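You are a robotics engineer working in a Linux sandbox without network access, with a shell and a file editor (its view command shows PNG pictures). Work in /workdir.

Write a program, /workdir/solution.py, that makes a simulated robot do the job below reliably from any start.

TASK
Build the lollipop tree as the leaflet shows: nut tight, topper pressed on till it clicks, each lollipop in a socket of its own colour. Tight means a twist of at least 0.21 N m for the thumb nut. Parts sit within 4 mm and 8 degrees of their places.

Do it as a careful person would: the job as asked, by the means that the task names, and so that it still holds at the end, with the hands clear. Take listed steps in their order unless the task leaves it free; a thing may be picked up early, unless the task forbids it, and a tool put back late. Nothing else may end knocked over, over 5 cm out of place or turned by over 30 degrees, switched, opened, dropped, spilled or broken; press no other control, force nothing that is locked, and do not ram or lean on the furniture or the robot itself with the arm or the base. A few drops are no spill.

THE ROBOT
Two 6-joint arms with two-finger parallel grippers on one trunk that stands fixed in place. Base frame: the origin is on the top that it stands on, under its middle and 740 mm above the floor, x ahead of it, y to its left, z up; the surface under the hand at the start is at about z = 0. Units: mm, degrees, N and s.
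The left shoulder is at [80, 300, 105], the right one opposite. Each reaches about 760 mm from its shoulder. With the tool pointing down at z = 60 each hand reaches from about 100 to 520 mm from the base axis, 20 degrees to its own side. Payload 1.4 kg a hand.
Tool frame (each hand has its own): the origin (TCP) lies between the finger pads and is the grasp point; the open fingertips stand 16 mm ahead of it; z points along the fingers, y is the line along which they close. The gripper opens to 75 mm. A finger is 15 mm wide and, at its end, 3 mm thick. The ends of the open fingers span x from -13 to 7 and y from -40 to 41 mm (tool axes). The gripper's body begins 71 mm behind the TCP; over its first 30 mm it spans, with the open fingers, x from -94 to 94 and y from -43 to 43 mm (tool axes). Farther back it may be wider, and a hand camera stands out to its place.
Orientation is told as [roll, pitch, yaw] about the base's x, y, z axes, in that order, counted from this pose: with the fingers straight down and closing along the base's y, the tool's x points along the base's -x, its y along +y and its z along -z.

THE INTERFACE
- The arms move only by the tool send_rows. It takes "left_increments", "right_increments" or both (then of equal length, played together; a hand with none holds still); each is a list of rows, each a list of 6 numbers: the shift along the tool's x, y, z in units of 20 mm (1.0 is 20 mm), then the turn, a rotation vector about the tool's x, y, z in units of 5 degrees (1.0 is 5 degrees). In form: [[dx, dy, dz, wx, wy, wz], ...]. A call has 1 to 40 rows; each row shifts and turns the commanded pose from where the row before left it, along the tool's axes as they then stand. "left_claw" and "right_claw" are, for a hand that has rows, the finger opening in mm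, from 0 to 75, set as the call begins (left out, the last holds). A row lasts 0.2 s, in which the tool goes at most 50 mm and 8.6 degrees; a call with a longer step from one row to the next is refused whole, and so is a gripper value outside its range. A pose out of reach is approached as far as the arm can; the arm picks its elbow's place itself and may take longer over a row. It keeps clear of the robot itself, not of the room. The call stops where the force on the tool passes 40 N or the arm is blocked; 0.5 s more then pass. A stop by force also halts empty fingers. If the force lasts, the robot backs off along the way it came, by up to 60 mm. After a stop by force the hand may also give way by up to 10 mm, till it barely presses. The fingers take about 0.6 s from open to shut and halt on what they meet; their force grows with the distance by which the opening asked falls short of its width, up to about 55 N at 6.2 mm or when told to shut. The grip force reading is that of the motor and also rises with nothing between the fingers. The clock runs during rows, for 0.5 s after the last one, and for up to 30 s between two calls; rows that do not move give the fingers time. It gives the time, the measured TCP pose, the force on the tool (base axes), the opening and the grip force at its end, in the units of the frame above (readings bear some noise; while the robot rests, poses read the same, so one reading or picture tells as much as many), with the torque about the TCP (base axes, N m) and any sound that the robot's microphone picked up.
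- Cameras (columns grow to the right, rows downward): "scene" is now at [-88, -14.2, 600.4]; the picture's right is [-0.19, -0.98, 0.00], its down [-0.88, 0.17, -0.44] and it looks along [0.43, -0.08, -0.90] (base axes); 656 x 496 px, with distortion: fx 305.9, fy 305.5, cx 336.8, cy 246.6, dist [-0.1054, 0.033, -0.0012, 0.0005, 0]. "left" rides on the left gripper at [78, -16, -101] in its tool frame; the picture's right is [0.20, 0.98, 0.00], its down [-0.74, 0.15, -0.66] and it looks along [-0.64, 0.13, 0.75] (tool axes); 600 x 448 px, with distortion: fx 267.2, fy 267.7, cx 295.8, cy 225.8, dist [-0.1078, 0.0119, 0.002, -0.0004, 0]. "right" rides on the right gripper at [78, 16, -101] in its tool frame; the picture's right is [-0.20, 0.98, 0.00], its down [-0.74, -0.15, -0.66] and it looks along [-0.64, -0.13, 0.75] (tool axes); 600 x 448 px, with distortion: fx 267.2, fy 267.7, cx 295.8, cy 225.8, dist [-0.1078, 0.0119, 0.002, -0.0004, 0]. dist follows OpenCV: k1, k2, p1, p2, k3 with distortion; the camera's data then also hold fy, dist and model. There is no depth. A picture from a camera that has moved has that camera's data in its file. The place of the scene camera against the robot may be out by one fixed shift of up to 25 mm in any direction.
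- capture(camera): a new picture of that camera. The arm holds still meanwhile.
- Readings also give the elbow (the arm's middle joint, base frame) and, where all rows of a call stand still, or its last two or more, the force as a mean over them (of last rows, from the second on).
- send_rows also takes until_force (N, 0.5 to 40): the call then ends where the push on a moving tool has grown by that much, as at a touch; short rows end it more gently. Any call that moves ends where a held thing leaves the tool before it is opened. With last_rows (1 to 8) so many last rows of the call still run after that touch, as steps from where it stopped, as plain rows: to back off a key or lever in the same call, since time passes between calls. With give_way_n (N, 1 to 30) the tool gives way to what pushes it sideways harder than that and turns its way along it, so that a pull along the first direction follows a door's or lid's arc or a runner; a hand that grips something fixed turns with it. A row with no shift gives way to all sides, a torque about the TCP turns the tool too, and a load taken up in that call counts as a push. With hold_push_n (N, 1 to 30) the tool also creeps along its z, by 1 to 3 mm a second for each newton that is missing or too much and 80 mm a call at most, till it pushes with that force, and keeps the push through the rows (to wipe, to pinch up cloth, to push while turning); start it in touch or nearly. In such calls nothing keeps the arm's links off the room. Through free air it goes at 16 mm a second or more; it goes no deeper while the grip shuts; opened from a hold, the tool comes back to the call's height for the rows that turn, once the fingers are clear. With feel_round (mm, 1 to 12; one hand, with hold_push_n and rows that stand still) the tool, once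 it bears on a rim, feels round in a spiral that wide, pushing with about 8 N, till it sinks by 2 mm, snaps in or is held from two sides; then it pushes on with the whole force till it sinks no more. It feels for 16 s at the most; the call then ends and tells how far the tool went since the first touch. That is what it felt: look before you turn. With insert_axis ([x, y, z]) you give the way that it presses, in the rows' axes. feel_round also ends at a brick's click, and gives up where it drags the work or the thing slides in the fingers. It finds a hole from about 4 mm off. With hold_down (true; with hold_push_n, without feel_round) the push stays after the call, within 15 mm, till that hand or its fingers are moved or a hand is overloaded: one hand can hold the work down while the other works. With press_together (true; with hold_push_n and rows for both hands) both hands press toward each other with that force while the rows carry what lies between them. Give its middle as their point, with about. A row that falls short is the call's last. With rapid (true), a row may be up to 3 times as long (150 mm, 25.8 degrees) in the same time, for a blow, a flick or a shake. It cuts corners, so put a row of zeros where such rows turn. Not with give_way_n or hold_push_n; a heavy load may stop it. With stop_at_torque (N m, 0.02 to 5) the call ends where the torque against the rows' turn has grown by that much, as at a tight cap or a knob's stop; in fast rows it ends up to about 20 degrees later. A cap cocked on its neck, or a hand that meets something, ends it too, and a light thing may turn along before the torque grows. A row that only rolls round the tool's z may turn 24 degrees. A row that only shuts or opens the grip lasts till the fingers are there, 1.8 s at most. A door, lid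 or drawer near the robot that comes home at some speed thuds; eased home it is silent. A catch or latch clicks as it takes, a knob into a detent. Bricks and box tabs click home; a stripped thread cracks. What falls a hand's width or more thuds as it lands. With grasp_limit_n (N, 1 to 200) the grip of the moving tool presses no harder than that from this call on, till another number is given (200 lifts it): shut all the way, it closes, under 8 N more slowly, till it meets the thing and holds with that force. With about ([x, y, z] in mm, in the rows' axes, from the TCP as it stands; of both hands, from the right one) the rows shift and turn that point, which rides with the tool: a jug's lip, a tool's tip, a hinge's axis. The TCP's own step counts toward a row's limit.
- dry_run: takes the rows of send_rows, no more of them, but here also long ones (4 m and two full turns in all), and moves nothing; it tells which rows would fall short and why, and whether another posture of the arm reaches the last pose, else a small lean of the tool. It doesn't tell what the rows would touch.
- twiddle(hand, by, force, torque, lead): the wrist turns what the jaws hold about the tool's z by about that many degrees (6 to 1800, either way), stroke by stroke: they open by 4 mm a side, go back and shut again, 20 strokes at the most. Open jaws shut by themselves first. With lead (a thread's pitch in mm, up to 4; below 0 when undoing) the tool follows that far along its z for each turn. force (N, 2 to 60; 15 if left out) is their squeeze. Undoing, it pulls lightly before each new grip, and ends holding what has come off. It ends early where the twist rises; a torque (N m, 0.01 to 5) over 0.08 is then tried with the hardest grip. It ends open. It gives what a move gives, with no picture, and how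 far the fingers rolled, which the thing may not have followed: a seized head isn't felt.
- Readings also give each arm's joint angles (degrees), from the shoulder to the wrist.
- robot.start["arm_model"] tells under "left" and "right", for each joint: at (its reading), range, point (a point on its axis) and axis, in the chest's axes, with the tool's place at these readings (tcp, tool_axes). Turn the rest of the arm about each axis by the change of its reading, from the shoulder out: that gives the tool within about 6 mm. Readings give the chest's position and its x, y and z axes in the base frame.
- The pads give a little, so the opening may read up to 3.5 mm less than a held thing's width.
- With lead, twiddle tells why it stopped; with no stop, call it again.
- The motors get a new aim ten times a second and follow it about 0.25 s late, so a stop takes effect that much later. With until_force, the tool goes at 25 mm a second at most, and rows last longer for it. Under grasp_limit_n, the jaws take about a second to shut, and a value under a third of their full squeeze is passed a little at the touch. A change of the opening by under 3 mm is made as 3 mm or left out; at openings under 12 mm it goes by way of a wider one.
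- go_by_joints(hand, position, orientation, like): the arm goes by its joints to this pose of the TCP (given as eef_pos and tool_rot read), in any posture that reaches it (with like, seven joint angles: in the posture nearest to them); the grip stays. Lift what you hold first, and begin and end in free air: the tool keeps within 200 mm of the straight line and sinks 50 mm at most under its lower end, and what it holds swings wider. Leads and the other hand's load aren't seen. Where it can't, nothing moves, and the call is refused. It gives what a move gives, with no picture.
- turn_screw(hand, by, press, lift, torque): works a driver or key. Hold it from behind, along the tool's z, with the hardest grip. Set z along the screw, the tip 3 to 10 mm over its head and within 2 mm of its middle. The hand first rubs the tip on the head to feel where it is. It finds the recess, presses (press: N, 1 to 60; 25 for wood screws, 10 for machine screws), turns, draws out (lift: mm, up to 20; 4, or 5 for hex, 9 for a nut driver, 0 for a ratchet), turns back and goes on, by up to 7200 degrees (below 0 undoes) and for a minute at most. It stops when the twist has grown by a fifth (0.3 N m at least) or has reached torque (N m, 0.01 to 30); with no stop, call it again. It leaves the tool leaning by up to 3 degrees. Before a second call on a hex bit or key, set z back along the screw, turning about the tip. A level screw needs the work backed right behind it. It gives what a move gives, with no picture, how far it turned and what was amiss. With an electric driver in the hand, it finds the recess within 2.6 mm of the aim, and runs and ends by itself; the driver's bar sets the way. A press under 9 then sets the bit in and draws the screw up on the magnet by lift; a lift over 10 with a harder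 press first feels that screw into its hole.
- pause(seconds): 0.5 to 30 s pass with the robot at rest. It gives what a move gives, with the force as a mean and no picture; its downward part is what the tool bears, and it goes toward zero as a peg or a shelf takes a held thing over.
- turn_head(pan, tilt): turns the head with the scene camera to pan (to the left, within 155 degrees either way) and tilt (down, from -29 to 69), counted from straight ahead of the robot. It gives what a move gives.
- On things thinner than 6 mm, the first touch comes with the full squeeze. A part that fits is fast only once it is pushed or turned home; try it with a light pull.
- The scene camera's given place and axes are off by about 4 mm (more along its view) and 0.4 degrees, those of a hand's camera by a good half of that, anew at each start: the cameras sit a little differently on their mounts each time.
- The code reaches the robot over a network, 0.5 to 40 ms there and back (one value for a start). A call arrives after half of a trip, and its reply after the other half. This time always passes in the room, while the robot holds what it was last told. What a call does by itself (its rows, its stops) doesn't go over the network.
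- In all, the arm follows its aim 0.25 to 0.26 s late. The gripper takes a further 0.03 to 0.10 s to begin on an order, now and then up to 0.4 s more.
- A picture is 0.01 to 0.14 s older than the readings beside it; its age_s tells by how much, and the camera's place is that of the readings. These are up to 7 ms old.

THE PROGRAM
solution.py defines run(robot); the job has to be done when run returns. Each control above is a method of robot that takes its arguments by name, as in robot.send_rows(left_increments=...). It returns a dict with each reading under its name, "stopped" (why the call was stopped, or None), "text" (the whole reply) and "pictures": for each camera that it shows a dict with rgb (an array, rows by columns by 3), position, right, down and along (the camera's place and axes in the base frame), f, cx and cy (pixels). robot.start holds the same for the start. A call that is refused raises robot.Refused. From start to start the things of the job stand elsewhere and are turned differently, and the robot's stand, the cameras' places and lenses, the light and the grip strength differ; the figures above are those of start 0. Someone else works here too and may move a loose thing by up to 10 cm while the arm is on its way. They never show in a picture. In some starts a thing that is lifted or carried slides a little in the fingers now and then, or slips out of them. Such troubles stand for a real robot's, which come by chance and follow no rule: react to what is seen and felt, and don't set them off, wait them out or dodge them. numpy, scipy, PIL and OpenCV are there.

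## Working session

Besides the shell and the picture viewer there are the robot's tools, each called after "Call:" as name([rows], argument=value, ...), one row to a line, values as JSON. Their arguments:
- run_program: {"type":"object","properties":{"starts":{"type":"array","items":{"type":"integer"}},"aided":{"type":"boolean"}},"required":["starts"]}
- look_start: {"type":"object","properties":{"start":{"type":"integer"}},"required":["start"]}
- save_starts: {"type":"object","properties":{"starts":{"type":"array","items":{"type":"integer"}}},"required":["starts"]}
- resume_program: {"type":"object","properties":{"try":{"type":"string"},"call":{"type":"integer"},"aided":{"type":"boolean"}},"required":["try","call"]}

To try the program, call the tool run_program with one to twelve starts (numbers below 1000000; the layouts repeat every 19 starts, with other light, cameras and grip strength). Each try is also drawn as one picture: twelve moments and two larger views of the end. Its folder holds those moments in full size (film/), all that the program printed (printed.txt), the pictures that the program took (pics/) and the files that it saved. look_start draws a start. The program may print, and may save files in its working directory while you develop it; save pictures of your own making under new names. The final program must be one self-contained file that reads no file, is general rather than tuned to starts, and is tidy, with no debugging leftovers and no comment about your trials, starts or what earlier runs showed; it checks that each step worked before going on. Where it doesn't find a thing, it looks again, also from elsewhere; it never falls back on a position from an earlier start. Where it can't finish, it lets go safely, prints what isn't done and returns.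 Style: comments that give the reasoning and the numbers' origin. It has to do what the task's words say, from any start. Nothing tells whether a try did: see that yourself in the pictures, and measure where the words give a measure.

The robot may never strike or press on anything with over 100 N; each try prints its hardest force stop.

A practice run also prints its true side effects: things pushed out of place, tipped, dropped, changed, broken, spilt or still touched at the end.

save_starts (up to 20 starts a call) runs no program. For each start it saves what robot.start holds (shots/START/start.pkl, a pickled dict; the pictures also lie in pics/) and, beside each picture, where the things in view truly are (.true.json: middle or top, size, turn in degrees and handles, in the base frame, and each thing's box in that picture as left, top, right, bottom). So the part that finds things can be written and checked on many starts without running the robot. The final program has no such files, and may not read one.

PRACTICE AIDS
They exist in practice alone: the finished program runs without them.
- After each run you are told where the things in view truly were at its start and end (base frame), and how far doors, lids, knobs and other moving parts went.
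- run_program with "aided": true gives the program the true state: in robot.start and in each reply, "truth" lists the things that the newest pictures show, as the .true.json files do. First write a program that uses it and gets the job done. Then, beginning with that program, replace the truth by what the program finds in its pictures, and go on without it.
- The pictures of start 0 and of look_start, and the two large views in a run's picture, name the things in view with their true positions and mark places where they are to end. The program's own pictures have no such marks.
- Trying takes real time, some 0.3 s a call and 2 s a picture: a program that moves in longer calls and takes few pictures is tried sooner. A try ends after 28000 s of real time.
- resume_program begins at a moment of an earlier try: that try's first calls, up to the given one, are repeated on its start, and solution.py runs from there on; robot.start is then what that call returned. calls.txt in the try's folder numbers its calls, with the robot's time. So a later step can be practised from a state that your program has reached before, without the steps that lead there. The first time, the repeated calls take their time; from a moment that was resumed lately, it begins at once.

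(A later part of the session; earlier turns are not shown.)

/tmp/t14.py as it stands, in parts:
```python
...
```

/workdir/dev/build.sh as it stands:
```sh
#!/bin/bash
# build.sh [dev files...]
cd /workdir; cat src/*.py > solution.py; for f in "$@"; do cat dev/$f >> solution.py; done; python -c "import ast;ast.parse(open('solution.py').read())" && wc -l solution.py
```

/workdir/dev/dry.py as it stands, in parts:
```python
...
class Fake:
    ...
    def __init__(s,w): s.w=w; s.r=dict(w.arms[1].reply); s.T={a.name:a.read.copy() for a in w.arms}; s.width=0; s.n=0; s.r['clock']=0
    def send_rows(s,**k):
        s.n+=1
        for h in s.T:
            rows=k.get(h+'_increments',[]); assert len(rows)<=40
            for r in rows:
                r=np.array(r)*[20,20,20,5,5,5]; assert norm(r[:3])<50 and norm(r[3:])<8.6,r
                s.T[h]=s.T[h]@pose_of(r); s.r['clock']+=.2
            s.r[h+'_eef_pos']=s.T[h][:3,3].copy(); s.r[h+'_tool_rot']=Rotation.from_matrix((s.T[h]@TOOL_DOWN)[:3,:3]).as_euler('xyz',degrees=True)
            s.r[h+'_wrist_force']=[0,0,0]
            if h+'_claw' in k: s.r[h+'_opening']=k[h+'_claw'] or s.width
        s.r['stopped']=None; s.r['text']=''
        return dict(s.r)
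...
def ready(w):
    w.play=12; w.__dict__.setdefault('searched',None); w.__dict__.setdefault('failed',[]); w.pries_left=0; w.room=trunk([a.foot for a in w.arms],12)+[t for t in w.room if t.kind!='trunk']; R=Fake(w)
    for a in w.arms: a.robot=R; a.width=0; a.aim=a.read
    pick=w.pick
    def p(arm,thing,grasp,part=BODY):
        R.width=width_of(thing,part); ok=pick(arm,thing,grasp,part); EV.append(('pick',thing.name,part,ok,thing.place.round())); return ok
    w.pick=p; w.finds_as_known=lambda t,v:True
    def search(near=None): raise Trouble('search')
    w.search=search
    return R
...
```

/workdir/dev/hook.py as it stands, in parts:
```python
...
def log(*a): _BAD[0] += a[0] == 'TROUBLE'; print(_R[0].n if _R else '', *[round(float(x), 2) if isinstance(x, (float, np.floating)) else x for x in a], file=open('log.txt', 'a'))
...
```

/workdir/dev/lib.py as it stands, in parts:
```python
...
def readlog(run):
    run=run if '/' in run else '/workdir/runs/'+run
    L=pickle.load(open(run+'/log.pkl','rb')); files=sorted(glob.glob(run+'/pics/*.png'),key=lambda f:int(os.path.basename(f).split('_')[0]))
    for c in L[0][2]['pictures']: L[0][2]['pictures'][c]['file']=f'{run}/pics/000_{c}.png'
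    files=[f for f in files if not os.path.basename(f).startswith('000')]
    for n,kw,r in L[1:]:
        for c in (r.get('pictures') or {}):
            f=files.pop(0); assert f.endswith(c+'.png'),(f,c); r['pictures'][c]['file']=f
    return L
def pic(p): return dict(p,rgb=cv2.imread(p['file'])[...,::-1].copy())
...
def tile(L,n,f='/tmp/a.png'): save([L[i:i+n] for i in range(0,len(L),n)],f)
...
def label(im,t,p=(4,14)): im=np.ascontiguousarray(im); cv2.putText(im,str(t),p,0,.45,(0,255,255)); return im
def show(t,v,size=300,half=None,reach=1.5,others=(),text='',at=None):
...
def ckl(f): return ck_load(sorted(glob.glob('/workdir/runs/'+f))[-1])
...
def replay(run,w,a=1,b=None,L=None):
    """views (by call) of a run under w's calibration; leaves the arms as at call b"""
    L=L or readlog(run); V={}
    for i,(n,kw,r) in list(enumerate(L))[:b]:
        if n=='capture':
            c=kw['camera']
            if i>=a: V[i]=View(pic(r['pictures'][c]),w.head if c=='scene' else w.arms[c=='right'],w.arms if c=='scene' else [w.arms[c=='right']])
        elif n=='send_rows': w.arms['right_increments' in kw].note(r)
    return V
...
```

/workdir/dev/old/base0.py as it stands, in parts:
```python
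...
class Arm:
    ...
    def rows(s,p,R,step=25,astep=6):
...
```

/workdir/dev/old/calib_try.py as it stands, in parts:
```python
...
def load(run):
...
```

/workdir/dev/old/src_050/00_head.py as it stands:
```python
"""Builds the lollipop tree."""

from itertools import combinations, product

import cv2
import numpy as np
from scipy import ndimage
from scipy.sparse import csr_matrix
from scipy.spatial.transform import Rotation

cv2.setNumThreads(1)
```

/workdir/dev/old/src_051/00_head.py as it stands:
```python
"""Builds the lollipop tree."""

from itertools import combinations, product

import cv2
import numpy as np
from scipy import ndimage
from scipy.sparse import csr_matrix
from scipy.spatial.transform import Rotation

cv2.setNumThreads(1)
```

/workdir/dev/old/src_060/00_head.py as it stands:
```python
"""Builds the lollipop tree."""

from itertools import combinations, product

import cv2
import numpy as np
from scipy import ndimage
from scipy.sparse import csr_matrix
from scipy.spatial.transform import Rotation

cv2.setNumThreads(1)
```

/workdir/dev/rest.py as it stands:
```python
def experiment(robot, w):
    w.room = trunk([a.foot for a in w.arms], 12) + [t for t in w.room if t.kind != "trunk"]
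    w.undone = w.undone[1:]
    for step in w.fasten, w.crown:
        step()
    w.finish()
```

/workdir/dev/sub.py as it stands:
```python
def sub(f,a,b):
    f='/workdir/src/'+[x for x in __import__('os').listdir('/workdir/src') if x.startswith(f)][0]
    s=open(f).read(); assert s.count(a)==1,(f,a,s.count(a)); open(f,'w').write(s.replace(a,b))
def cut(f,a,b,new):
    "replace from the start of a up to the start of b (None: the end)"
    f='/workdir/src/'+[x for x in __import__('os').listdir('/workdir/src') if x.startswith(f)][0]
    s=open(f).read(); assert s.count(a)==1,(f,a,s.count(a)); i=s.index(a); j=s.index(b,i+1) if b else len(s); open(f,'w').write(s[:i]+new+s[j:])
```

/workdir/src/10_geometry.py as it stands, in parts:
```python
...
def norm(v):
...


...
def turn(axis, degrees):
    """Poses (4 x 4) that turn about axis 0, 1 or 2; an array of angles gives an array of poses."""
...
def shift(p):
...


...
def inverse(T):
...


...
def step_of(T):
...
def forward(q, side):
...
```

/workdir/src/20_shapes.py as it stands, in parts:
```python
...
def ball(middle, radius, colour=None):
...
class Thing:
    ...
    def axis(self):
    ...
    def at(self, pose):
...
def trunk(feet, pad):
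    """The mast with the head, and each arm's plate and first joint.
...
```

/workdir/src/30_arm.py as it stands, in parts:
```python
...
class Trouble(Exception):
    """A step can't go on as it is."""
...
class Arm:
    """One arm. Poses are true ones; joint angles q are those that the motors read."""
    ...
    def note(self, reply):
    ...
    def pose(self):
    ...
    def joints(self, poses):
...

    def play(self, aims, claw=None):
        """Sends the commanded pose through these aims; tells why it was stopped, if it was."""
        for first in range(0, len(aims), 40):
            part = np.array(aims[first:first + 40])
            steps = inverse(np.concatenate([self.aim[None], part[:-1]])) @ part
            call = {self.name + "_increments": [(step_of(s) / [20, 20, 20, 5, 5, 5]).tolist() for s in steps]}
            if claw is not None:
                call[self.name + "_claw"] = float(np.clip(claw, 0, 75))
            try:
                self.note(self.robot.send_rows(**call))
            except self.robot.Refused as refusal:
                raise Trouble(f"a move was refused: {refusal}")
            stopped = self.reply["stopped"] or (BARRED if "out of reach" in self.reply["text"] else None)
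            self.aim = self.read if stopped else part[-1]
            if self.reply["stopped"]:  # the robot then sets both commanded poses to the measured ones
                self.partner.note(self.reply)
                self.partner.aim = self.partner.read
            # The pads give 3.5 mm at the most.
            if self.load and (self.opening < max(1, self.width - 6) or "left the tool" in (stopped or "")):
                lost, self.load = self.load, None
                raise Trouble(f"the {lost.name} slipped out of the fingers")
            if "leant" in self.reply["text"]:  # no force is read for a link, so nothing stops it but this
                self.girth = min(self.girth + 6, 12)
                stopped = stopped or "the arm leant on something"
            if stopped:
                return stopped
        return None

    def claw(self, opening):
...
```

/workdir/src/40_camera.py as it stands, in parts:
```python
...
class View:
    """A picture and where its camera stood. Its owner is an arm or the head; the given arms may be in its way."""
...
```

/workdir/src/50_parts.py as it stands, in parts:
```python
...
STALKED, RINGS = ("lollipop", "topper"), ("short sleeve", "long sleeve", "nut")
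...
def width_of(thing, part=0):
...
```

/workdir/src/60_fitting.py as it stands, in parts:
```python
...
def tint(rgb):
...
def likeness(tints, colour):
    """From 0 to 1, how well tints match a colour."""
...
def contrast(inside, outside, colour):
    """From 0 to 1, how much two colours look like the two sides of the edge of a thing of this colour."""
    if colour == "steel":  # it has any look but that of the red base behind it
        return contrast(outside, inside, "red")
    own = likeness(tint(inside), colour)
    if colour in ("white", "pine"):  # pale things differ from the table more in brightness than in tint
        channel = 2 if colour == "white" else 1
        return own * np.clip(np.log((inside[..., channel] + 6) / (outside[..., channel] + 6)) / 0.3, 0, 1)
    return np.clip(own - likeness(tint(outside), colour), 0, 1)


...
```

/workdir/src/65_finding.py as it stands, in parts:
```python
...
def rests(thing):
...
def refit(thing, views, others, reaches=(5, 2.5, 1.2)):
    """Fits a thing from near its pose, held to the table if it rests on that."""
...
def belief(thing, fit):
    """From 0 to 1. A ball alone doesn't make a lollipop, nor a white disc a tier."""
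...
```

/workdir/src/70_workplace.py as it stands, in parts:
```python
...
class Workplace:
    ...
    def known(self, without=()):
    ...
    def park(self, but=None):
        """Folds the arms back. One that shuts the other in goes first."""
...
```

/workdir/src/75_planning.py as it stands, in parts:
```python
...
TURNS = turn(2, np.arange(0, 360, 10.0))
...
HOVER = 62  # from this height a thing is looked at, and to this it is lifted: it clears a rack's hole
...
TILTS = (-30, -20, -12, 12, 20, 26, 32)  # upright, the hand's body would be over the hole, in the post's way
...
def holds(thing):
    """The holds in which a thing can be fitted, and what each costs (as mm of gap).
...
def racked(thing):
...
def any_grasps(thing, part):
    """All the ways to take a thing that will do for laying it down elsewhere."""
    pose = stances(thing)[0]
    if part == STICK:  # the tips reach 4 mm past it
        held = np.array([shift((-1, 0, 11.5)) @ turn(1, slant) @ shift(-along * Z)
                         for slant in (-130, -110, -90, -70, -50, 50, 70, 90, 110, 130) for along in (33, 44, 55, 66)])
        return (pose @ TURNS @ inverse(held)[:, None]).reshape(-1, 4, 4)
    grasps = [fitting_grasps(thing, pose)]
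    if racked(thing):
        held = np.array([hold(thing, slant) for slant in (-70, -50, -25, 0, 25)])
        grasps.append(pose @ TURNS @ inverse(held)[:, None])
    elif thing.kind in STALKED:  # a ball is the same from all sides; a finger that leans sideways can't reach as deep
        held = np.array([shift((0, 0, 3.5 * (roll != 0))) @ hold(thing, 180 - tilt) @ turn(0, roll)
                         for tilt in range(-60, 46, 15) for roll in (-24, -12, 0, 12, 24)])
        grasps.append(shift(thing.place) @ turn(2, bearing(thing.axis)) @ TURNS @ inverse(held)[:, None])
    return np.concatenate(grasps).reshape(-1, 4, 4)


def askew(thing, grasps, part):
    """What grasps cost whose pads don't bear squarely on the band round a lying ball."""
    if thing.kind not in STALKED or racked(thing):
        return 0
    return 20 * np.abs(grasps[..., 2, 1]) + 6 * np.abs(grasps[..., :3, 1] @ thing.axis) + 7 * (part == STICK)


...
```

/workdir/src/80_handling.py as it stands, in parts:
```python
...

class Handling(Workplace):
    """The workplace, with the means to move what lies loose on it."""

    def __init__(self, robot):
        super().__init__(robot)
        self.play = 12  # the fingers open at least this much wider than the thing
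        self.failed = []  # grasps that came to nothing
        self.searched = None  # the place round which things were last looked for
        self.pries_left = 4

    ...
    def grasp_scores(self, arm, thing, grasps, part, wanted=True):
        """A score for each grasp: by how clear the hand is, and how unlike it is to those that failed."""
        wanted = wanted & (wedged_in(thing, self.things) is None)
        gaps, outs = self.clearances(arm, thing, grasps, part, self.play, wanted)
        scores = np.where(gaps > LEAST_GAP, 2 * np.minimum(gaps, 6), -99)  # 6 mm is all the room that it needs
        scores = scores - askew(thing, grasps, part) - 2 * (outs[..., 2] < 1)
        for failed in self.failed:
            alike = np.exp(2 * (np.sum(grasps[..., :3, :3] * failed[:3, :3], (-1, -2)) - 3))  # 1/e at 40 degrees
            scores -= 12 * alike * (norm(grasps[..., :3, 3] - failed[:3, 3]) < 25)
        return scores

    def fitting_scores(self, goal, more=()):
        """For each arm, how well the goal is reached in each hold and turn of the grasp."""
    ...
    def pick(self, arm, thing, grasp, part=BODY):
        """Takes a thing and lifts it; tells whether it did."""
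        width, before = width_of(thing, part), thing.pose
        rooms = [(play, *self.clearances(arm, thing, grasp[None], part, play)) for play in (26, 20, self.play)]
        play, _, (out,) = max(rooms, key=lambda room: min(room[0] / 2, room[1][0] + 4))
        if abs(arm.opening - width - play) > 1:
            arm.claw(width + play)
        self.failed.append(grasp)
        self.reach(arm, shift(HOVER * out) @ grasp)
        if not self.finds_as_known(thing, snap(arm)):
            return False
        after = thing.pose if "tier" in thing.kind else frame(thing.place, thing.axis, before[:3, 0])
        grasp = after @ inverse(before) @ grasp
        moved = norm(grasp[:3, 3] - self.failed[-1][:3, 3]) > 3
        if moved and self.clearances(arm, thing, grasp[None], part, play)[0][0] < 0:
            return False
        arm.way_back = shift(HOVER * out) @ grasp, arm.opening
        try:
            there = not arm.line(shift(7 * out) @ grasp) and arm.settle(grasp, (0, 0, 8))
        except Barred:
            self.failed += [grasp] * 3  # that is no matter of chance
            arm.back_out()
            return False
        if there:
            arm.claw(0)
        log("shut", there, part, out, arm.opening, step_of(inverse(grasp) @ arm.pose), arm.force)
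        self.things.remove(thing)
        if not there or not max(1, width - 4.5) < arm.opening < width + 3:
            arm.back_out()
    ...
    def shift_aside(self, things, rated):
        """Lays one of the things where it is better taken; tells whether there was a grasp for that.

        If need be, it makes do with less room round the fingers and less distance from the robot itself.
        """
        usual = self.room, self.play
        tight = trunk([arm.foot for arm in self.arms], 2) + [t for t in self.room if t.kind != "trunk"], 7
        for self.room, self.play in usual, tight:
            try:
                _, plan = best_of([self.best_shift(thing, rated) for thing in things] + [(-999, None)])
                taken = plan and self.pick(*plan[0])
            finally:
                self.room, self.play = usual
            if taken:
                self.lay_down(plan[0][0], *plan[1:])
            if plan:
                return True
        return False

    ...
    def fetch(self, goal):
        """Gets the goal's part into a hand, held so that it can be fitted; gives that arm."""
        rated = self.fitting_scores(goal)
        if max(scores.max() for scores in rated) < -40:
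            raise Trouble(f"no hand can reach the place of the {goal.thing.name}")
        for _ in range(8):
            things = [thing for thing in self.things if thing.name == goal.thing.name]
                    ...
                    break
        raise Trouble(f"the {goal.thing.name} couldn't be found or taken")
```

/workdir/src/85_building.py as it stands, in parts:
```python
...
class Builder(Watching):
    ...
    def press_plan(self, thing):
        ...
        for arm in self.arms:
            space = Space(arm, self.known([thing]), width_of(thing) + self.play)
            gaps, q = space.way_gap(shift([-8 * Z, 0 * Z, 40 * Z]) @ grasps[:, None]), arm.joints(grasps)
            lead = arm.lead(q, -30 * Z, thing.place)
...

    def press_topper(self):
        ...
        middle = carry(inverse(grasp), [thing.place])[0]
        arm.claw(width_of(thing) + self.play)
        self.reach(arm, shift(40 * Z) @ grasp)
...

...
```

```bash
cd /workdir; cat > /tmp/b9.py <<'E'
exec(open('/workdir/dev/lib.py').read())
import re
grasps,res=pickle.load(open(sorted(glob.glob('/workdir/runs/*/probe.pkl'))[-1],'rb'))
tilts=TILTS+(-52,-42,42,52)
for arm in 'right','left':
  for op in 39,52:
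    G={k:(g0,g1,t) for a,o,k,g0,g1,out,q,t in res if a==arm and o==op}; print(arm,op,len(G))
    for st in 0,1:
     for ti in np.argsort(tilts):
        row=''
        for tu in range(36):
            k=(st*11+ti)*36+tu
            if k not in G: row+='    '; continue
            g0,g1,t=G[k]; m=re.search(r'\(row (\d+): (\w+ \w+)',t)
            c='+' if not m else ('x' if int(m[1])>28 and 'arm' in m[2] else '?')
            row+=c+('%-3d'%g1 if g1>-10 else '.  ')
        if row.strip(): print('%4d'%tilts[ti],row)
E
python /tmp/b9.py
```

```text
right 39 127
 -42 ?.                                                                                                                                              
 -30 x-6                                         x-6 ?-3 ?-1 ?0                                                                          ?.  ?.  ?-6 
 -20 x0  x0  x0  x.  x.  x.  ?.  ?.  x.  x.  x-7 x-7 x-7 x-6 ?-4 ?-3 ?-2                                                             ?-9 ?-7 x-4 x0  
 -12 x4  x4  +4  x.  x.  x.  x.  x.  x.  x.  x-9 x-8 x-9 x-9 x-8 x-6 ?-6 ?-6                                                 ?-9 ?-7 x-5 x-2 x1  x4  
  12                     x.  x.  x.  x.  x.  x.  x.  x.  x.  x.  x.  x.  x.  ?.                                          ?.  x0  x3  x5  +3          
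  20                     +4  x1  x-1 x-2 x-3 x-7 x.  x.  x.  x.  x.  x.  ?.  ?.                                          ?.  ?0  x4  +5              
  26                     ?4  ?3  ?2  ?0  ?-3 x-5 ?-9 ?.  ?.  ?.  ?.  ?.  ?.  ?.                                          ?.  ?0  ?4  ?5              
  32                     ?0  ?3  ?2  ?0  ?0  ?-5 ?-7 ?.  ?.  ?.  ?.  ?.  ?.  ?.  ?.                                  ?.          ?4  ?3              
right 52 126
 -42 ?.                                                                                                                                              
 -30 x-8                                         x.  ?-9 ?-6 ?-3                                                                         ?.  ?.  ?-8 
 -20 x-1 x0  x0  x.  x.  x.  ?.  ?.  x.  x.  x.  x.  x.  x.  ?-8 ?-5 ?-3                                                             ?.  ?.  x-6 x-1 
 -12 x4  x4  +4  x.  x.  x.  x.  x.  x.  x.  x.  x.  x.  x.  x.  x-9 ?-6 ?-6                                                 ?.  ?.  x-9 x-5 x0  x2  
  12                     x.  x.  x.  x.  x.  x.  x.  x.  x.  x.  x.  x.  x.  ?.                                          ?.  x-7 x-1 x2  x3          
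  20                     +0  x-1 x-3 x-5 x-7 x.  x.  x.  x.  x.  x.  x.  ?.  ?.                                          ?.  ?-7 x0  x2              
  26                     ?0  ?-1 ?-3 ?-4 ?-7 x-9 ?.  ?.  ?.  ?.  ?.  ?.  ?.  ?.                                          ?.  ?-6 ?0  ?2              
  32                         ?-1 ?-3 ?-4 ?-6 ?-8 ?.  ?.  ?.  ?.  ?.  ?.  ?.  ?.  ?.                                          ?-7 ?0  ?2              
left 39 63
 -52                                                                                         x1  x1  x1  x1  x0  x-3 x-5 x-8 x.  x.  x.  x.  ?.  ?.  
 -42                                                                                         x3  x3  x1  x-1 x-3 x-5 x-8 x-8 x.  x.  x.  x.  ?.  ?.  
 -30                                                                                     x-1 x2  x-1 x-3 x-5 x-6 x-6 x.  x.  x.  x.  x.  x.  x.      
 -20                                                                                         x.  x.  x.  x.  x.  x.  x.  x.  x.  x.  x-9 x-7         
  12                                                                 ?.                                                                              
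  20                                                                 ?.  ?.                                                                          
  26                                                             x.  ?.  ?.                                                                          
  32                                                             x.  ?.  ?.                                                                          
left 52 63
 -52                                                                                         x1  x1  x0  x-2 x-4 x-7 x.  x.  x.  x.  x.  x.  ?.  ?.  
 -42                                                                                         x3  x3  x0  x-4 x-8 x.  x.  x.  x.  x.  x.  x.  ?.  ?.  
 -30                                                                                     x-2 x3  x0  x-5 x.  x.  x.  x.  x.  x.  x.  x.  x.  x.      
 -20                                                                                         x.  x.  x.  x.  x.  x.  x.  x.  x.  x.  x.  x.          
  12                                                                 ?.                                                                              
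  20                                                                 ?.  ?.                                                                          
  26                                                             x.  ?.  ?.                                                                          
  32                                                             x.  ?.  ?.                                                                          
```

```bash
cd /workdir; cat > /tmp/b10.py <<'E'
exec(open('/workdir/dev/lib.py').read())
w=ckl('061_start39/ck_183_smalltier.pkl'); L=pickle.load(open('/workdir/runs/064_start39/log.pkl','rb'))
files=sorted(glob.glob('/workdir/runs/064_start39/pics/*.png'),key=lambda f:int(os.path.basename(f).split('_')[0])); print([os.path.basename(f) for f in files][-60:][:24])
caps=[i for i,(n,kw,r) in enumerate(L) if n=='capture']; files=files[-len(caps):]
t=[t for t in w.things if t.kind=='nut'][0]; print(t.place); ims=[]
for i,(n,kw,r) in list(enumerate(L))[1:45]:
    if n=='send_rows': w.arms['right_increments' in kw].note(r)
    if n=='capture' and i in (3,8,16,22,27,37,42):
        c=kw['camera']; p=r['pictures'][c]; p['file']=files[caps.index(i)]; a=w.arms[c=='right']; v=View(pic(p),a,[a])
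        fit=refit(t,[v],w.known([t]),(6,3,1.2)); print(i,belief(t,fit),fit.count,fit.place if 0 else fit.pose[:3,3])
        ims.append(np.hstack([label(cv2.resize(v.rgb,(402,300)),i),show(t.at(fit.pose),v,300,40)]))
tile(ims,2)
E
python /tmp/b10.py
```

```text
['215_right.png', '219_right.png', '225_right.png', '234_left.png', '241_right.png', '247_right.png', '249_right.png', '251_right.png', '253_right.png', '258_left.png', '264_right.png', '266_right.png', '268_right.png', '270_right.png', '274_right.png', '290_left.png', '292_left.png', '295_right.png', '297_right.png', '301_left.png', '304_left.png', '307_right.png', '309_right.png', '313_left.png']
[ 118.84 -207.91   -0.07]
3 0.9285714285714286 [56] [ 119.15 -207.46   -0.01]
8 0.5272727272727272 [55] [ 118.72 -207.98   -0.01]
16 0.746031746031746 [63] [ 121.73 -206.42   -0.16]
22 0.7213114754098361 [61] [ 118.24 -207.48    0.01]
27 0.0 [53] [ 118.84 -207.91    0.  ]
37 0.7878787878787878 [66] [ 123.84 -204.95   -0.37]
42 0.0 [56] [ 118.84 -207.91    0.  ]
```

View /tmp/a.png

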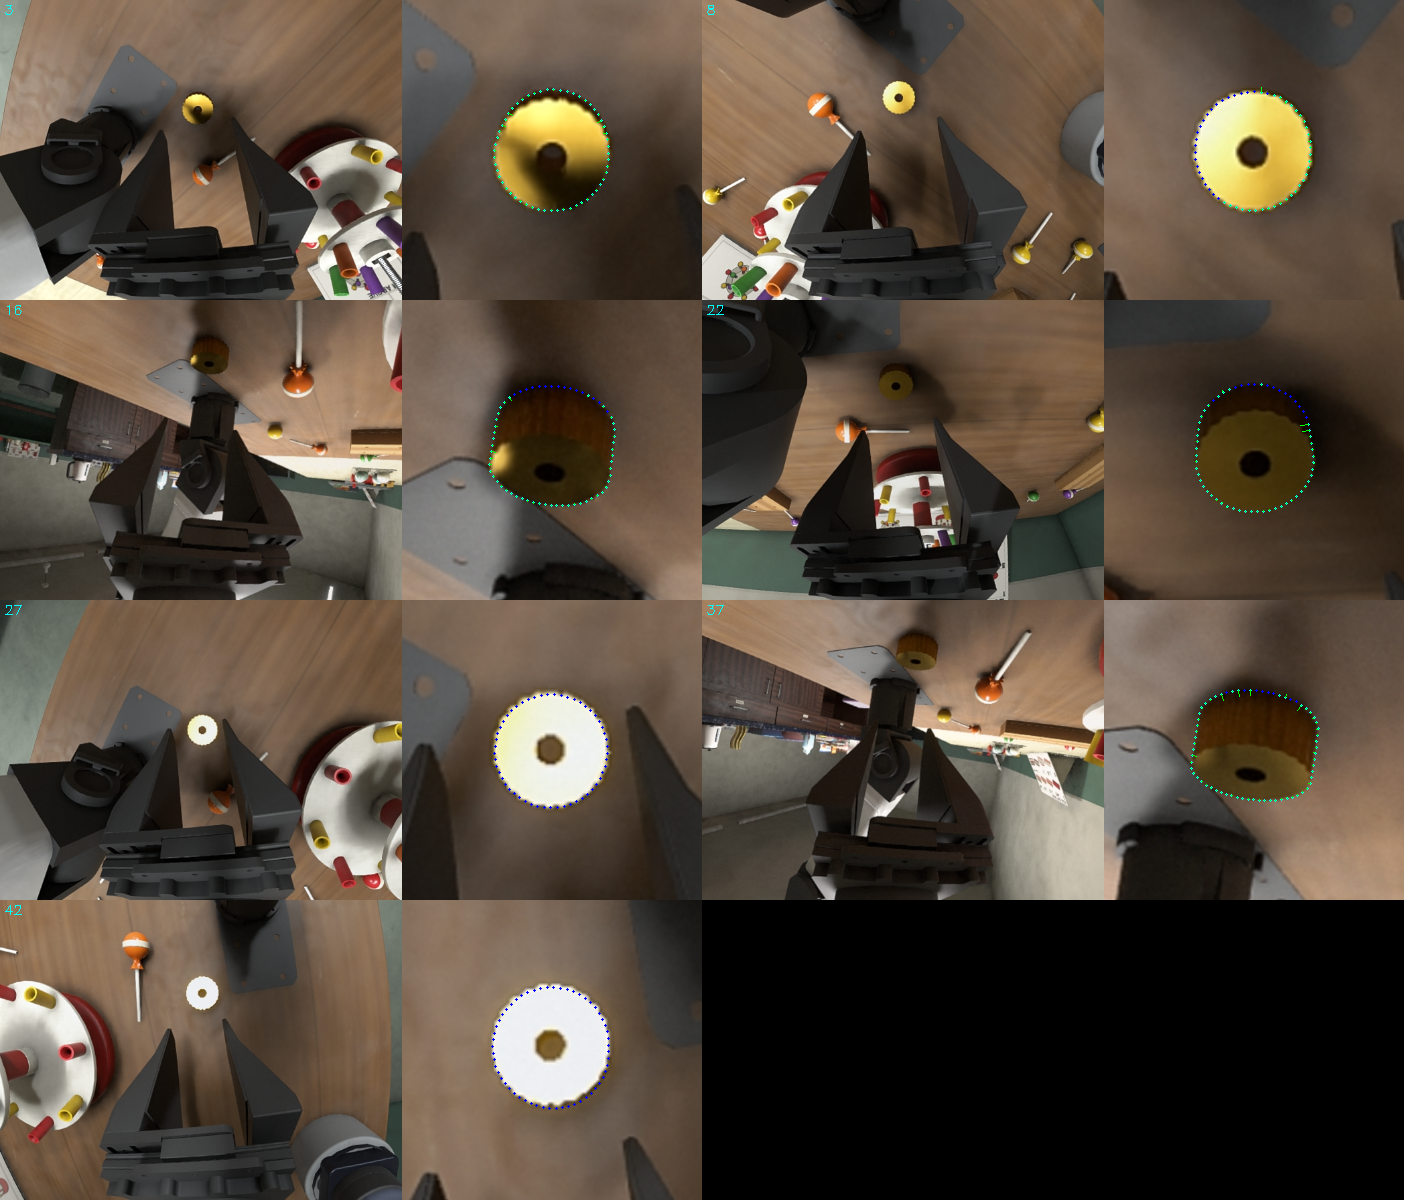

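```bash
cd /workdir; cat src/00_head.py; cat > /tmp/e2.py <<'E'
exec(open('/workdir/dev/sub.py').read())
sub('60','''    return np.clip(own - likeness(tint(outside), colour), 0, 1)
''','''    if colour == "brass":  # where it mirrors a lamp, the picture is burnt out, at 225 or more
        own = np.maximum(own, np.clip(np.minimum(inside[..., 1] - 215, inside[..., 1] - outside[..., 1] - 50) / 10, 0, 1))
    return np.clip(own - likeness(tint(outside), colour), 0, 1)
''')
sub('30','''    def play(self, aims, claw=None):
        """Sends the commanded pose through these aims; tells why it was stopped, if it was."""
        for first in range(0, len(aims), 40):
            part = np.array(aims[first:first + 40])
            steps = inverse(np.concatenate([self.aim[None], part[:-1]])) @ part
            call = {self.name + "_increments": [(step_of(s) / [20, 20, 20, 5, 5, 5]).tolist() for s in steps]}
''','''    def rows(self, aims):
        steps = inverse(np.concatenate([self.aim[None], aims[:-1]])) @ aims
        return {self.name + "_increments": [(step_of(s) / [20, 20, 20, 5, 5, 5]).tolist() for s in steps]}

    def objection(self, hover, pose):
        """Asks the controller about going straight from hover to pose, with the fingers as they are.

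        It gives what that costs in a grasp's score: nothing, all, or a little where already the way
        to hover is barred, which leaves the rest untold.
        """
        q = np.r_[np.linspace(self.q, self.joints(hover), 30), [self.joints(pose)]]
        try:
            short = re.search(r"\\(row (\\d+)", self.robot.dry_run(**self.rows(forward(q, self.side)))["text"])
        except self.robot.Refused:
            return 10
        return 0 if not short else 99 if int(short[1]) >= 30 else 10

    def play(self, aims, claw=None):
        """Sends the commanded pose through these aims; tells why it was stopped, if it was."""
        for first in range(0, len(aims), 40):
            part = np.array(aims[first:first + 40])
            call = self.rows(part)
''')
sub('80','''        self.play = 12  # the fingers open at least this much wider than the thing
''','''        self.plays = PLAYS
''')
sub('80','''class Handling(Workplace):
''','''PLAYS = (26, 20, 12)  # how much wider than a thing the fingers open, as room allows


class Handling(Workplace):
''')
sub('80','''grasps, part, self.play, wanted)
''','''grasps, part, self.plays[-1], wanted)
''')
sub('80','''< 25)
        return scores
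''','''< 25)
        if self.plays is not PLAYS:  # the hand may come nearer to the robot than its shape is known
            asked, scores = scores, np.full(len(scores), -99.0)
            for k in np.argsort(-asked)[:min(40, (asked > -40).sum())]:
                if abs(arm.opening - width_of(thing, part) - self.plays[-1]) > 1:
                    arm.claw(width_of(thing, part) + self.plays[-1])
                scores[k] = asked[k] - arm.objection(shift(HOVER * outs[k]) @ grasps[k], grasps[k])
        return scores
''')
sub('80','for play in (26, 20, self.play)]','for play in self.plays]')
sub('80','[grasp] * 3  #','[grasp] * 2  #')
sub('80','''        If need be, it makes do with less room round the fingers and less distance from the robot itself.
        """
        usual = self.room, self.play
        tight = trunk([arm.foot for arm in self.arms], 2) + [t for t in self.room if t.kind != "trunk"], 7
        for self.room, self.play in usual, tight:
''','''        If need be, it makes do with less distance from the robot itself, then with less room round the fingers.
        """
        usual = self.room, self.plays
        near = trunk([arm.foot for arm in self.arms], 0) + [thing for thing in self.room if thing.kind != "trunk"]
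        for self.room, self.plays in usual, (near, (12,)), (near, (7,)):
''')
sub('80','''                self.room, self.play = usual
''','''                self.room, self.plays = usual
''')
sub('80','''                    break
        raise Trouble(f"the {goal.thing.name} couldn't be found or taken")''','''                    break
        self.failed.clear()
        raise Trouble(f"the {goal.thing.name} couldn't be found or taken")''')
sub('85','width_of(thing) + self.play)\n            gaps','width_of(thing) + PLAYS[-1])\n            gaps')
sub('85','arm.claw(width_of(thing) + self.play)','arm.claw(width_of(thing) + PLAYS[-1])')
sub('75','''    elif thing.kind in STALKED:  # a ball is''','''    elif thing.kind in RINGS and rests(thing) and abs(thing.axis[2]) > 0.9:  # the hand may lean sideways a little
        held = np.concatenate([shift(3.5 * Z) @ turn(0, roll) @ holds(thing)[0] for roll in (-8, 8)])
        grasps.append(pose @ TURNS @ inverse(held)[:, None])
    elif thing.kind in STALKED:  # a ball is''')
E
python /tmp/e2.py; grep -n "self.play\b" src/[789]*.py; grep -n "def rests" -A8 src/*.py; grep -n "def laid_flat" -A18 src/*.py
```

```text
"""Builds the lollipop tree.

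The leaflet's order: on the base's post go the short sleeve, the large tier, the long sleeve and the
small tier. The thumb nut is screwed down on them, the topper is pressed onto the stud, and then each
lollipop goes into a socket of its colour, the lower tier first.

The readings are some millimetres and degrees off, and a stick has about a millimetre of play. So the
program first looks over the table with all three cameras, and works out the arms' and cameras' errors
from what those pictures share. From then on it keeps a map of all things as simple solids. Each grasp
and each way is planned clear of that map; each part is looked at again before it is taken, in the
hand, and in its seat; and a step that fails is tried again after a new look.

Lengths are in mm and angles in degrees. A pose is a 4 x 4 matrix, in the base frame unless told otherwise.
"""

from itertools import combinations, product

import cv2
import numpy as np
from scipy import ndimage
from scipy.sparse import csr_matrix
from scipy.spatial.transform import Rotation

cv2.setNumThreads(1)
src/65_finding.py:123:def rests(thing):
src/65_finding.py-124-    flat = laid_flat(thing)
src/65_finding.py-125-    return abs(flat[2, 3] - thing.place[2]) < 4 and angle(flat[:3, 2], thing.axis) < 5
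src/65_finding.py-126-
src/65_finding.py-127-
src/65_finding.py-128-def borne(thing, others):
src/65_finding.py-129-    """Whether the table or another thing bears it. Parts of larger things may pass for one that hangs in the air."""
src/65_finding.py-130-    if rests(thing) or (thing.kind in STALKED and abs(thing.place[2] - width_of(thing) / 2) < 4):
src/65_finding.py-131-        return True
src/65_finding.py:111:def laid_flat(thing):
src/65_finding.py-112-    """The pose in which a thing would rest on the table, with its place and heading as they are."""
src/65_finding.py-113-    if thing.kind in RINGS and abs(thing.axis[2]) < 0.7:
src/65_finding.py-114-        return shift([*thing.place[:2], width_of(thing) / 2]) @ turn(2, bearing(thing.axis)) @ turn(1, 90)
src/65_finding.py-115-    if thing.kind not in STALKED:
src/65_finding.py-116-        return shift(thing.place * [1, 1, 0]) @ turn(2, bearing(thing.pose[:3, 0]))
src/65_finding.py-117-    # It lies on the band round its ball, which stands 0.5 mm proud, and on its other end.
src/65_finding.py-118-    last, height = thing.solids[-1], thing.solids[0].skin + 0.5
src/65_finding.py-119-    dip = np.degrees(np.arcsin((height - last.radius - last.flare) / length_of(thing)))
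src/65_finding.py-120-    return shift([*thing.place[:2], height]) @ turn(2, bearing(thing.axis)) @ turn(1, 90 + dip)
src/65_finding.py-121-
src/65_finding.py-122-
src/65_finding.py-123-def rests(thing):
src/65_finding.py-124-    flat = laid_flat(thing)
src/65_finding.py-125-    return abs(flat[2, 3] - thing.place[2]) < 4 and angle(flat[:3, 2], thing.axis) < 5
src/65_finding.py-126-
src/65_finding.py-127-
src/65_finding.py-128-def borne(thing, others):
src/65_finding.py-129-    """Whether the table or another thing bears it. Parts of larger things may pass for one that hangs in the air."""
```

```bash
cd /workdir; cat > /tmp/e3.py <<'E'
exec(open('/workdir/dev/sub.py').read())
sub('00','from itertools import','import re\nfrom itertools import')
sub('75','''    elif thing.kind in RINGS and rests(thing) and abs(thing.axis[2]) > 0.9:  # the hand may lean sideways a little
''','''    elif thing.kind in RINGS:  # the hand may lean sideways a little, if it stays higher for its lower finger
''')
sub('75','''    """What grasps cost whose pads don't bear squarely on the band round a lying ball."""
    if thing.kind not in STALKED or racked(thing):
''','''    """What grasps cost whose pads don't bear squarely on a ring, or on the band round a lying ball."""
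    if racked(thing):
''')
sub('60','''        own = np.maximum(own, np.clip(np.minimum(inside[..., 1] - 215, inside[..., 1] - outside[..., 1] - 50) / 10, 0, 1))
''','''        own = np.maximum(own, np.clip((inside[..., 1] - np.maximum(215, outside[..., 1] + 50)) / 10, 0, 1))
''')
E
python /tmp/e3.py; python /tmp/b10.py | tail -7
sed -i 's/w.play=12;/w.plays=PLAYS;/' dev/dry.py; sed -i 's/    def send_rows(s,\*\*k):/    def dry_run(s,**k): EV.append(("dry",)); return {"text":""}\n    def send_rows(s,**k):/' dev/dry.py
sed -i 's/    w.undone = w.undone\[1:\]/    w.undone = w.undone[1:]; w.plays = PLAYS/' dev/rest.py; dev/build.sh hook.py rest.py
```

```text
3 0.6785714285714286 [56] [ 119.42 -207.71   -0.08]
8 1.0 [55] [ 118.79 -208.1     0.01]
16 0.746031746031746 [63] [ 121.73 -206.42   -0.16]
22 0.7213114754098361 [61] [ 118.24 -207.48    0.01]
27 1.0 [53] [ 118.59 -207.51    0.12]
37 0.7878787878787878 [66] [ 123.84 -204.95   -0.37]
42 0.9642857142857143 [56] [ 118.91 -208.85    0.  ]
2932 solution.py
```

Call:
resume_program(try="061_start39", call=183)

```text
start 39: the program ran to its end; ended at 956 s after 326 calls; force stops 0; side effects: none; picture: runs/067_start39/film.png
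truly, at the start (base frame, mm): short sleeve middle [444.0, -15.0, 11.0], turned 132.0 degrees; long sleeve middle [458.0, 39.0, 23.0], turned 174.0 degrees; large tier middle [302.0, 40.0, 15.0], turned -90.0 degrees; small tier middle [279.0, -363.0, 15.0], turned -2.0 degrees; red lollipop middle [222.0, 326.0, 9.0], turned 124.0 degrees; yellow lollipop middle [107.0, -451.0, 9.0], turned 173.0 degrees; red lollipop middle [450.0, -247.0, 9.0], turned -73.0 degrees; yellow lollipop middle [150.0, 66.0, 9.0], turned 105.0 degrees; red lollipop middle [451.0, -640.0, 9.0], turned -72.0 degrees; yellow lollipop middle [394.0, -340.0, 9.0], turned 62.0 degrees; red lollipop middle [319.0, 321.0, 9.0], turned 34.0 degrees; yellow lollipop middle [135.0, 175.0, 9.0], turned -46.0 degrees; green lollipop middle [296.0, -662.0, 9.0], turned -81.0 degrees; purple lollipop middle [453.0, 279.0, 9.0], turned 6.0 degrees; orange lollipop middle [144.0, -558.0, 9.0], turned 52.0 degrees; green lollipop middle [475.0, 141.0, 9.0], turned -67.0 degrees
truly, at the end (base frame, mm): large tier middle [312.0, -175.0, 59.0], turned -90.0 degrees; small tier middle [312.0, -175.0, 120.0], turned -92.0 degrees; red lollipop middle [222.0, 326.0, 9.0], turned 124.0 degrees; red lollipop middle [450.0, -247.0, 9.0], turned -73.0 degrees; yellow lollipop middle [150.0, 66.0, 9.0], turned 105.0 degrees; red lollipop middle [451.0, -640.0, 9.0], turned -72.0 degrees; yellow lollipop middle [394.0, -340.0, 9.0], turned 62.0 degrees; red lollipop middle [319.0, 321.0, 9.0], turned 34.0 degrees; yellow lollipop middle [135.0, 175.0, 9.0], turned -46.0 degrees; green lollipop middle [296.0, -662.0, 9.0], turned -81.0 degrees; purple lollipop middle [453.0, 279.0, 9.0], turned 6.0 degrees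; orange lollipop middle [144.0, -558.0, 9.0], turned 52.0 degrees; green lollipop middle [475.0, 141.0, 9.0], turned -67.0 degrees; purple lollipop middle [523.0, -528.0, 9.0], turned 89.0 degrees; orange lollipop middle [188.0, -236.0, 9.0], turned -14.0 degrees; thumb nut middle [312.0, -175.0, 128.0], turned -137.0 degrees
Not done: the nut; the topper; the lower lollipops; the upper lollipops
```

```bash
cd /workdir; grep -v "stroke\|twist" runs/067_start39/log.txt | cut -c1-150 | head -60; grep -c . runs/067_start39/log.txt; grep stroke runs/067_start39/log.txt | cut -c1-60;  python /tmp/t14.py 067
```

```text
186 seen nut 0.72 [ 0.1  0.5 -0. ]
192 shut True 0 [0. 0. 1.] 32.0 [ 0.3 -0.  -0.7  0.1 -0.2  0.2] [0.3 0.7 2.3]
201 laid [ 190.4 -136.3    0. ] 0.5
204 seen nut 0.91 [-0.6 -0.1 -0.1]
207 shut True 0 [0. 0. 1.] 29.6 [0.8 0.1 0.7 0.1 0.  0.1] [ 0.   0.3 -0.2]
208 bring nut right 20.0 0.0 167.96
213 held 0.97 [-0.1  0.4  0.1] [ 0.1  0.4 -0.5] 29.6
213 guide 301 0.86 [ 1.  -0.2  0. ]
218 lower 13.45 0 [-0.2  0.1  1.3  0.1  0.1 -0.2] [ 0.6  0.3 -0.4]
219 lower 0.0 0 [-0.4 -0.1  1.4  0.1 -0.1 -0.2] [ 1.   0.2 -0.3]
223 sits nut 63 0.68 [-1.1 -0.1 -2.  -0.2  0.1  0.2]
223 ck_223_nut.pkl clock 412 real 146
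223 screw 16 right 150.0
434 tree 0.55 [-0.2 -0.5 -1.3 -0.4  0.1 -0.1]
434 tier 0.56 [ 0.   0.  -1.2 -0.3  0.1  0. ]
434 tier 0.52 [ 0.2 -0.1 -0.9 -0.5  0.1 -1.4]
434 ck_434_tight.pkl clock 819 real 1278
437 seen topper 0.68 [-2.9 -3.2 -0.1]
441 shut True 0 [0. 0. 1.] 37.7 [-0.  -0.2 -0.3 -0.1 -0.  -0.1] [0.2 0.2 0.5]
452 laid [ 327.1 -406.9   20. ] 0.5
455 seen topper 1.0 [ 0.2 -4.1 -0. ]
461 shut True 0 [0. 0. 1.] 37.7 [ 0.5 -0.7  0.   0.1 -0.1 -0.2] [ 0.  -0.4 -0.2]
463 held 1.03 [ 0.8  1.4 -1.5] [ 0.   0.  -0.1] 37.7
463 bring topper right 25.0 0.0 58.12
466 watch 73 0.77 [-136.   205.7   36. ]
468  view 0.83 0.84 [ 0.1 -0.3 -0.1]
468  view 0.8 0.86 [ 2.1  1.8 -1.3]
468 held 0.79 [-0.3 -1.1  1.1] [-0.   0.5  0. ] 37.7
468  off [0.3 2.7] 20.44
472  view 0.9 0.92 [ 0.1 -0.7 -0.4]
472  view 0.84 0.81 [ 2.   1.7 -1.3]
472 held 0.79 [-0.4  0.8  0.1] [ 0.2  0.2 -0.3] 37.7
472  off [ 0.4 -0.4] 12.94
473 lower 0 0 [-0.8 -1.6 -6.9 -0.6  0.9 -0.1] [-0.7 -0.6  3.1]
474 lower 0 1.5 [-0.4 -1.1 -0.8  0.3  0.3 -0.1] [-0.1 -0.2  2.1]
476  view 0.93 0.75 [-0.5  0.6 -0.4]
476  view 0.81 0.81 [ 2.3  1.9 -1.2]
476 held 0.79 [ 0.3 -1.6 -0.1] [-0.1 -0.7  0.1] 37.7
476  off [0.2 0.1] 0.58
481  view 0.92 0.91 [-0.4  0.4 -0.4]
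481  view 0.79 0.86 [ 2.2  1.9 -1.3]
481 sits topper 131 0.56 [-0.5 -0.3 -0.5 -0.  -0.  -0. ]
481 ck_481_topper.pkl clock 899 real 1435
490 press 9 None [-0.4  0.9  8.3] -1.01 None
491 press 12 None [ 1.3  0.  12.2] -1.9 None
492 press 15 None [-1.1 -0.5 13.3] -2.31 None
493 press 18 None [ 0.9  1.5 15.7] -3.21 snap
494 press 21 None [-0.7  0.2 17.7] -3.51 None
508 tree 0.64 [ 0.5  0.6 -0.4  0.1 -0.2  0. ]
508 tier 0.64 [-0.   0.  -0.4  0.1 -0.2 -0. ]
508 tier 0.6 [-0.9  0.1 -0.1  0.1  0.1 -0.8]
508 ck_508_pressed.pkl clock 951 real 1524
151
231 stroke 0.8 6.65 29.9 0.05
239 stroke 0.82 6.36 31.6 0.06
245 stroke 0.84 5.81 31.6 0.05
252 stroke 0.82 5.46 29.9 0.06
261 stroke 0.82 4.83 31.3 0.06
271 stroke 0.84 4.18 32.0 0.06
279 stroke 0.84 3.78 30.3 0.05
289 stroke 0.77 3.23 31.3 0.06
296 stroke 0.82 2.59 32.0 0.05
303 stroke 0.8 2.32 29.6 0.06
324 stroke 0.75 1.53 31.3 0.06
344 stroke 0.78 1.08 31.6 0.06
366 stroke 0.85 0.87 32.0 0.06
386 stroke 0.82 0.1 29.6 0.06
406 stroke 0.85 -0.47 31.6 0.06
40 taken
1 heard: snap
```

```bash
cd /workdir; cat > dev/e19.py <<'E'
def experiment(robot, w):
    w.room = trunk([a.foot for a in w.arms], 24) + [t for t in w.room if t.kind != "trunk"]; w.plays = PLAYS
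    ob = Arm.objection
    def spy(s, h, p):
        r = ob(s, h, p); O.append((s.name[0], r)); return r
    Arm.objection = spy; O = []
    for i in range(4):
        t = [t for t in w.things if t.kind == "nut"]
        print(w.shift_aside(t, None), O, [t.place for t in w.things if t.kind == "nut"]); O.clear()
        if norm([t.place for t in w.things if t.kind == "nut"][0] - [119, -208, 0]) > 20: break
    w.park()
E
dev/build.sh hook.py e19.py
```

```text
2937 solution.py
```

Call:
resume_program(try="061_start39", call=183)

```text
start 39: the program ran to its end; ended at 368 s after 83 calls; force stops 0; side effects: none; picture: runs/068_start39/film.png
truly, at the start (base frame, mm): short sleeve middle [444.0, -15.0, 11.0], turned 132.0 degrees; long sleeve middle [458.0, 39.0, 23.0], turned 174.0 degrees; large tier middle [302.0, 40.0, 15.0], turned -90.0 degrees; small tier middle [279.0, -363.0, 15.0], turned -2.0 degrees; red lollipop middle [222.0, 326.0, 9.0], turned 124.0 degrees; yellow lollipop middle [107.0, -451.0, 9.0], turned 173.0 degrees; red lollipop middle [450.0, -247.0, 9.0], turned -73.0 degrees; yellow lollipop middle [150.0, 66.0, 9.0], turned 105.0 degrees; red lollipop middle [451.0, -640.0, 9.0], turned -72.0 degrees; yellow lollipop middle [394.0, -340.0, 9.0], turned 62.0 degrees; red lollipop middle [319.0, 321.0, 9.0], turned 34.0 degrees; yellow lollipop middle [135.0, 175.0, 9.0], turned -46.0 degrees; green lollipop middle [296.0, -662.0, 9.0], turned -81.0 degrees; purple lollipop middle [453.0, 279.0, 9.0], turned 6.0 degrees; orange lollipop middle [144.0, -558.0, 9.0], turned 52.0 degrees; green lollipop middle [475.0, 141.0, 9.0], turned -67.0 degrees
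truly, at the end (base frame, mm): large tier middle [312.0, -175.0, 59.0], turned -89.0 degrees; small tier middle [312.0, -175.0, 120.0], turned -91.0 degrees; red lollipop middle [222.0, 326.0, 9.0], turned 124.0 degrees; red lollipop middle [450.0, -247.0, 9.0], turned -73.0 degrees; yellow lollipop middle [150.0, 66.0, 9.0], turned 105.0 degrees; red lollipop middle [451.0, -640.0, 9.0], turned -72.0 degrees; yellow lollipop middle [394.0, -340.0, 9.0], turned 62.0 degrees; red lollipop middle [319.0, 321.0, 9.0], turned 34.0 degrees; yellow lollipop middle [135.0, 175.0, 9.0], turned -46.0 degrees; green lollipop middle [296.0, -662.0, 9.0], turned -81.0 degrees; purple lollipop middle [453.0, 279.0, 9.0], turned 6.0 degrees; orange lollipop middle [144.0, -558.0, 9.0], turned 52.0 degrees; green lollipop middle [475.0, 141.0, 9.0], turned -67.0 degrees; purple lollipop middle [523.0, -528.0, 9.0], turned 89.0 degrees; orange lollipop middle [188.0, -236.0, 9.0], turned -14.0 degrees; thumb nut middle [198.0, 21.0, 7.0], turned 66.0 degrees
True [('l', 10), ('l', 10), ('l', 10), ('l', 10), ('l', 10), ('l', 10), ('l', 10), ('l', 10), ('l', 10), ('l', 10), ('l', 10), ('l', 10), ('l', 10), ('l', 10), ('l', 10), ('l', 10), ('l', 10), ('l', 10), ('l', 10), ('l', 10), ('l', 10), ('l', 10), ('l', 10), ('l', 10), ('l', 10), ('l', 10), ('l', 10), ('l', 10), ('r', 99), ('r', 99), ('r', 99), ('r', 99), ('r', 0), ('r', 99), ('r', 99), ('r', 99), ('r', 99), ('r', 99), ('r', 0), ('r', 99), ('r', 0), ('r', 99), ('r', 0), ('r', 0), ('r', 99), ('r', 99), ('r', 99), ('r', 99), ('r', 99), ('r', 99), ('r', 99), ('r', 99), ('r', 99), ('r', 0), ('r', 99), ('r', 0), ('r', 0), ('r', 99), ('r', 99), ('r', 0), ('r', 0), ('r', 0), ('r', 99), ('r', 99), ('r', 0), ('r', 0), ('r', 99), ('r', 99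)] [array([193.3,  20.1,   0. ])]
```

```bash
cd /workdir; cat runs/068_start39/log.txt; python /tmp/t14.py 068; grep -n -B14 TROUBLE runs/061_start152/log.txt | grep -v " view" | cut -c1-160 | head -60
```

```text
255 seen nut 0.85 [-0.4  0.2  0.1]
258 shut True 0 [0. 0. 1.] 29.6 [-0.  -0.5  0.   0.4  0.2 -0.1] [0.2 0.3 0.5]
265 laid [193.3  20.1   0. ] 0.5
26 left hand would fall short: row #, #, #, #, #, #, #, #, #, #, #, #, #, # (row #: the arm would meet the other 
14 right hand would fall short: row # (row #: the arm would meet the robot's body; short by # mm and # degrees; a
13 right hand would fall short: row # (row #: the arm would meet the robot's body; short by # mm and # degrees; n
13 every row is in reach
2 taken
2 left hand would fall short: row #, #, #, #, #, #, #, #, #, #, #, #, # (row #: the arm would meet the other arm
488-984 watch 103 0.48 [-75.7 211.   59. ]
491-986 held 0.23 [-0.6 -0.7 -0.3] [ 0.1 -1.2 -0.3] 25.2
492-987 bring green lollipop right 25.0 0.0 71.18
493-990 watch 101 0.77 [-78.2 168.5 123.1]
496-992 held 0.27 [ 0.3 -0.4 -0.8] [-0.1 -1.1  0.3] 25.2
497-993 bring green lollipop right 25.0 0.0 71.18
498-997 watch 101 0.76 [-94.9 197.1  84.6]
501-999 held 0.26 [ 0.1 -0.6  0.1] [ 0.1 -0.6 -0.2] 25.2
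502:1000 TROUBLE the green lollipop doesn't go into its place [('fit', 2728), ('plant', 2547)]
--
532-1056 sits green lollipop 83 0.54 [-1.8  3.3 -0.8  0.  -0.  -0. ]
533-1056 ck_1056_lollipop.pkl clock 1908 real 3802
534-1061 seen orange lollipop 0.93 [-0.3 -0.4  0.1]
535-1065 seen orange lollipop 0.93 [-0.1 -0.7  0. ]
536-1069 seen orange lollipop 0.94 [0.  0.2 0. ]
537-1074 seen orange lollipop 0.95 [-0.1 -0.2 -0. ]
538-1078 seen orange lollipop 0.93 [0.1 0.3 0. ]
539-1083 seen orange lollipop 0.93 [ 0.  0. -0.]
540-1087 seen orange lollipop 0.93 [-0.1  0.1  0. ]
541-1092 seen orange lollipop 0.85 [ 0.6  0.1 -0. ]
542-1098 shut True 0 [0. 0. 1.] 25.5 [-0.4 -0.1 -1.1  0.2 -0.5  0. ] [ 0.4 -0.4 -0.7]
543-1105 laid [  91.2 -503.8   13.1] 0.5
544:1105 TROUBLE the orange lollipop couldn't be found or taken [('fit', 2728), ('plant', 2521), ('fetch', 2321)]
--
652-1290 lower -1 0 [ 0.7 -0.8 -0.8  0.1  0.1 -0.2] [-0.7  1.1  1.4]
655-1292 held 0.29 [ 0.6 -0.7  2. ] [ 0.7  0.8 -1.4] 25.2
656-1293 bring purple lollipop left 25.0 0.0 63.65
657-1297 watch 72 0.78 [-110.5 -186.8   51.2]
660-1299 held 0.29 [-0.2  0.6  1.6] [ 0.3  0.7 -0.6] 25.2
661-1300 bring purple lollipop left 25.0 0.0 63.65
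662-1303 watch 64 0.81 [-174.2  -73.5   44.5]
665-1305 held 0.29 [0.1 1.4 0.3] [ 0.3  0.7 -0.6] 25.2
666:1306 TROUBLE the purple lollipop doesn't go into its place [('fit', 2728), ('plant', 2547)]
```

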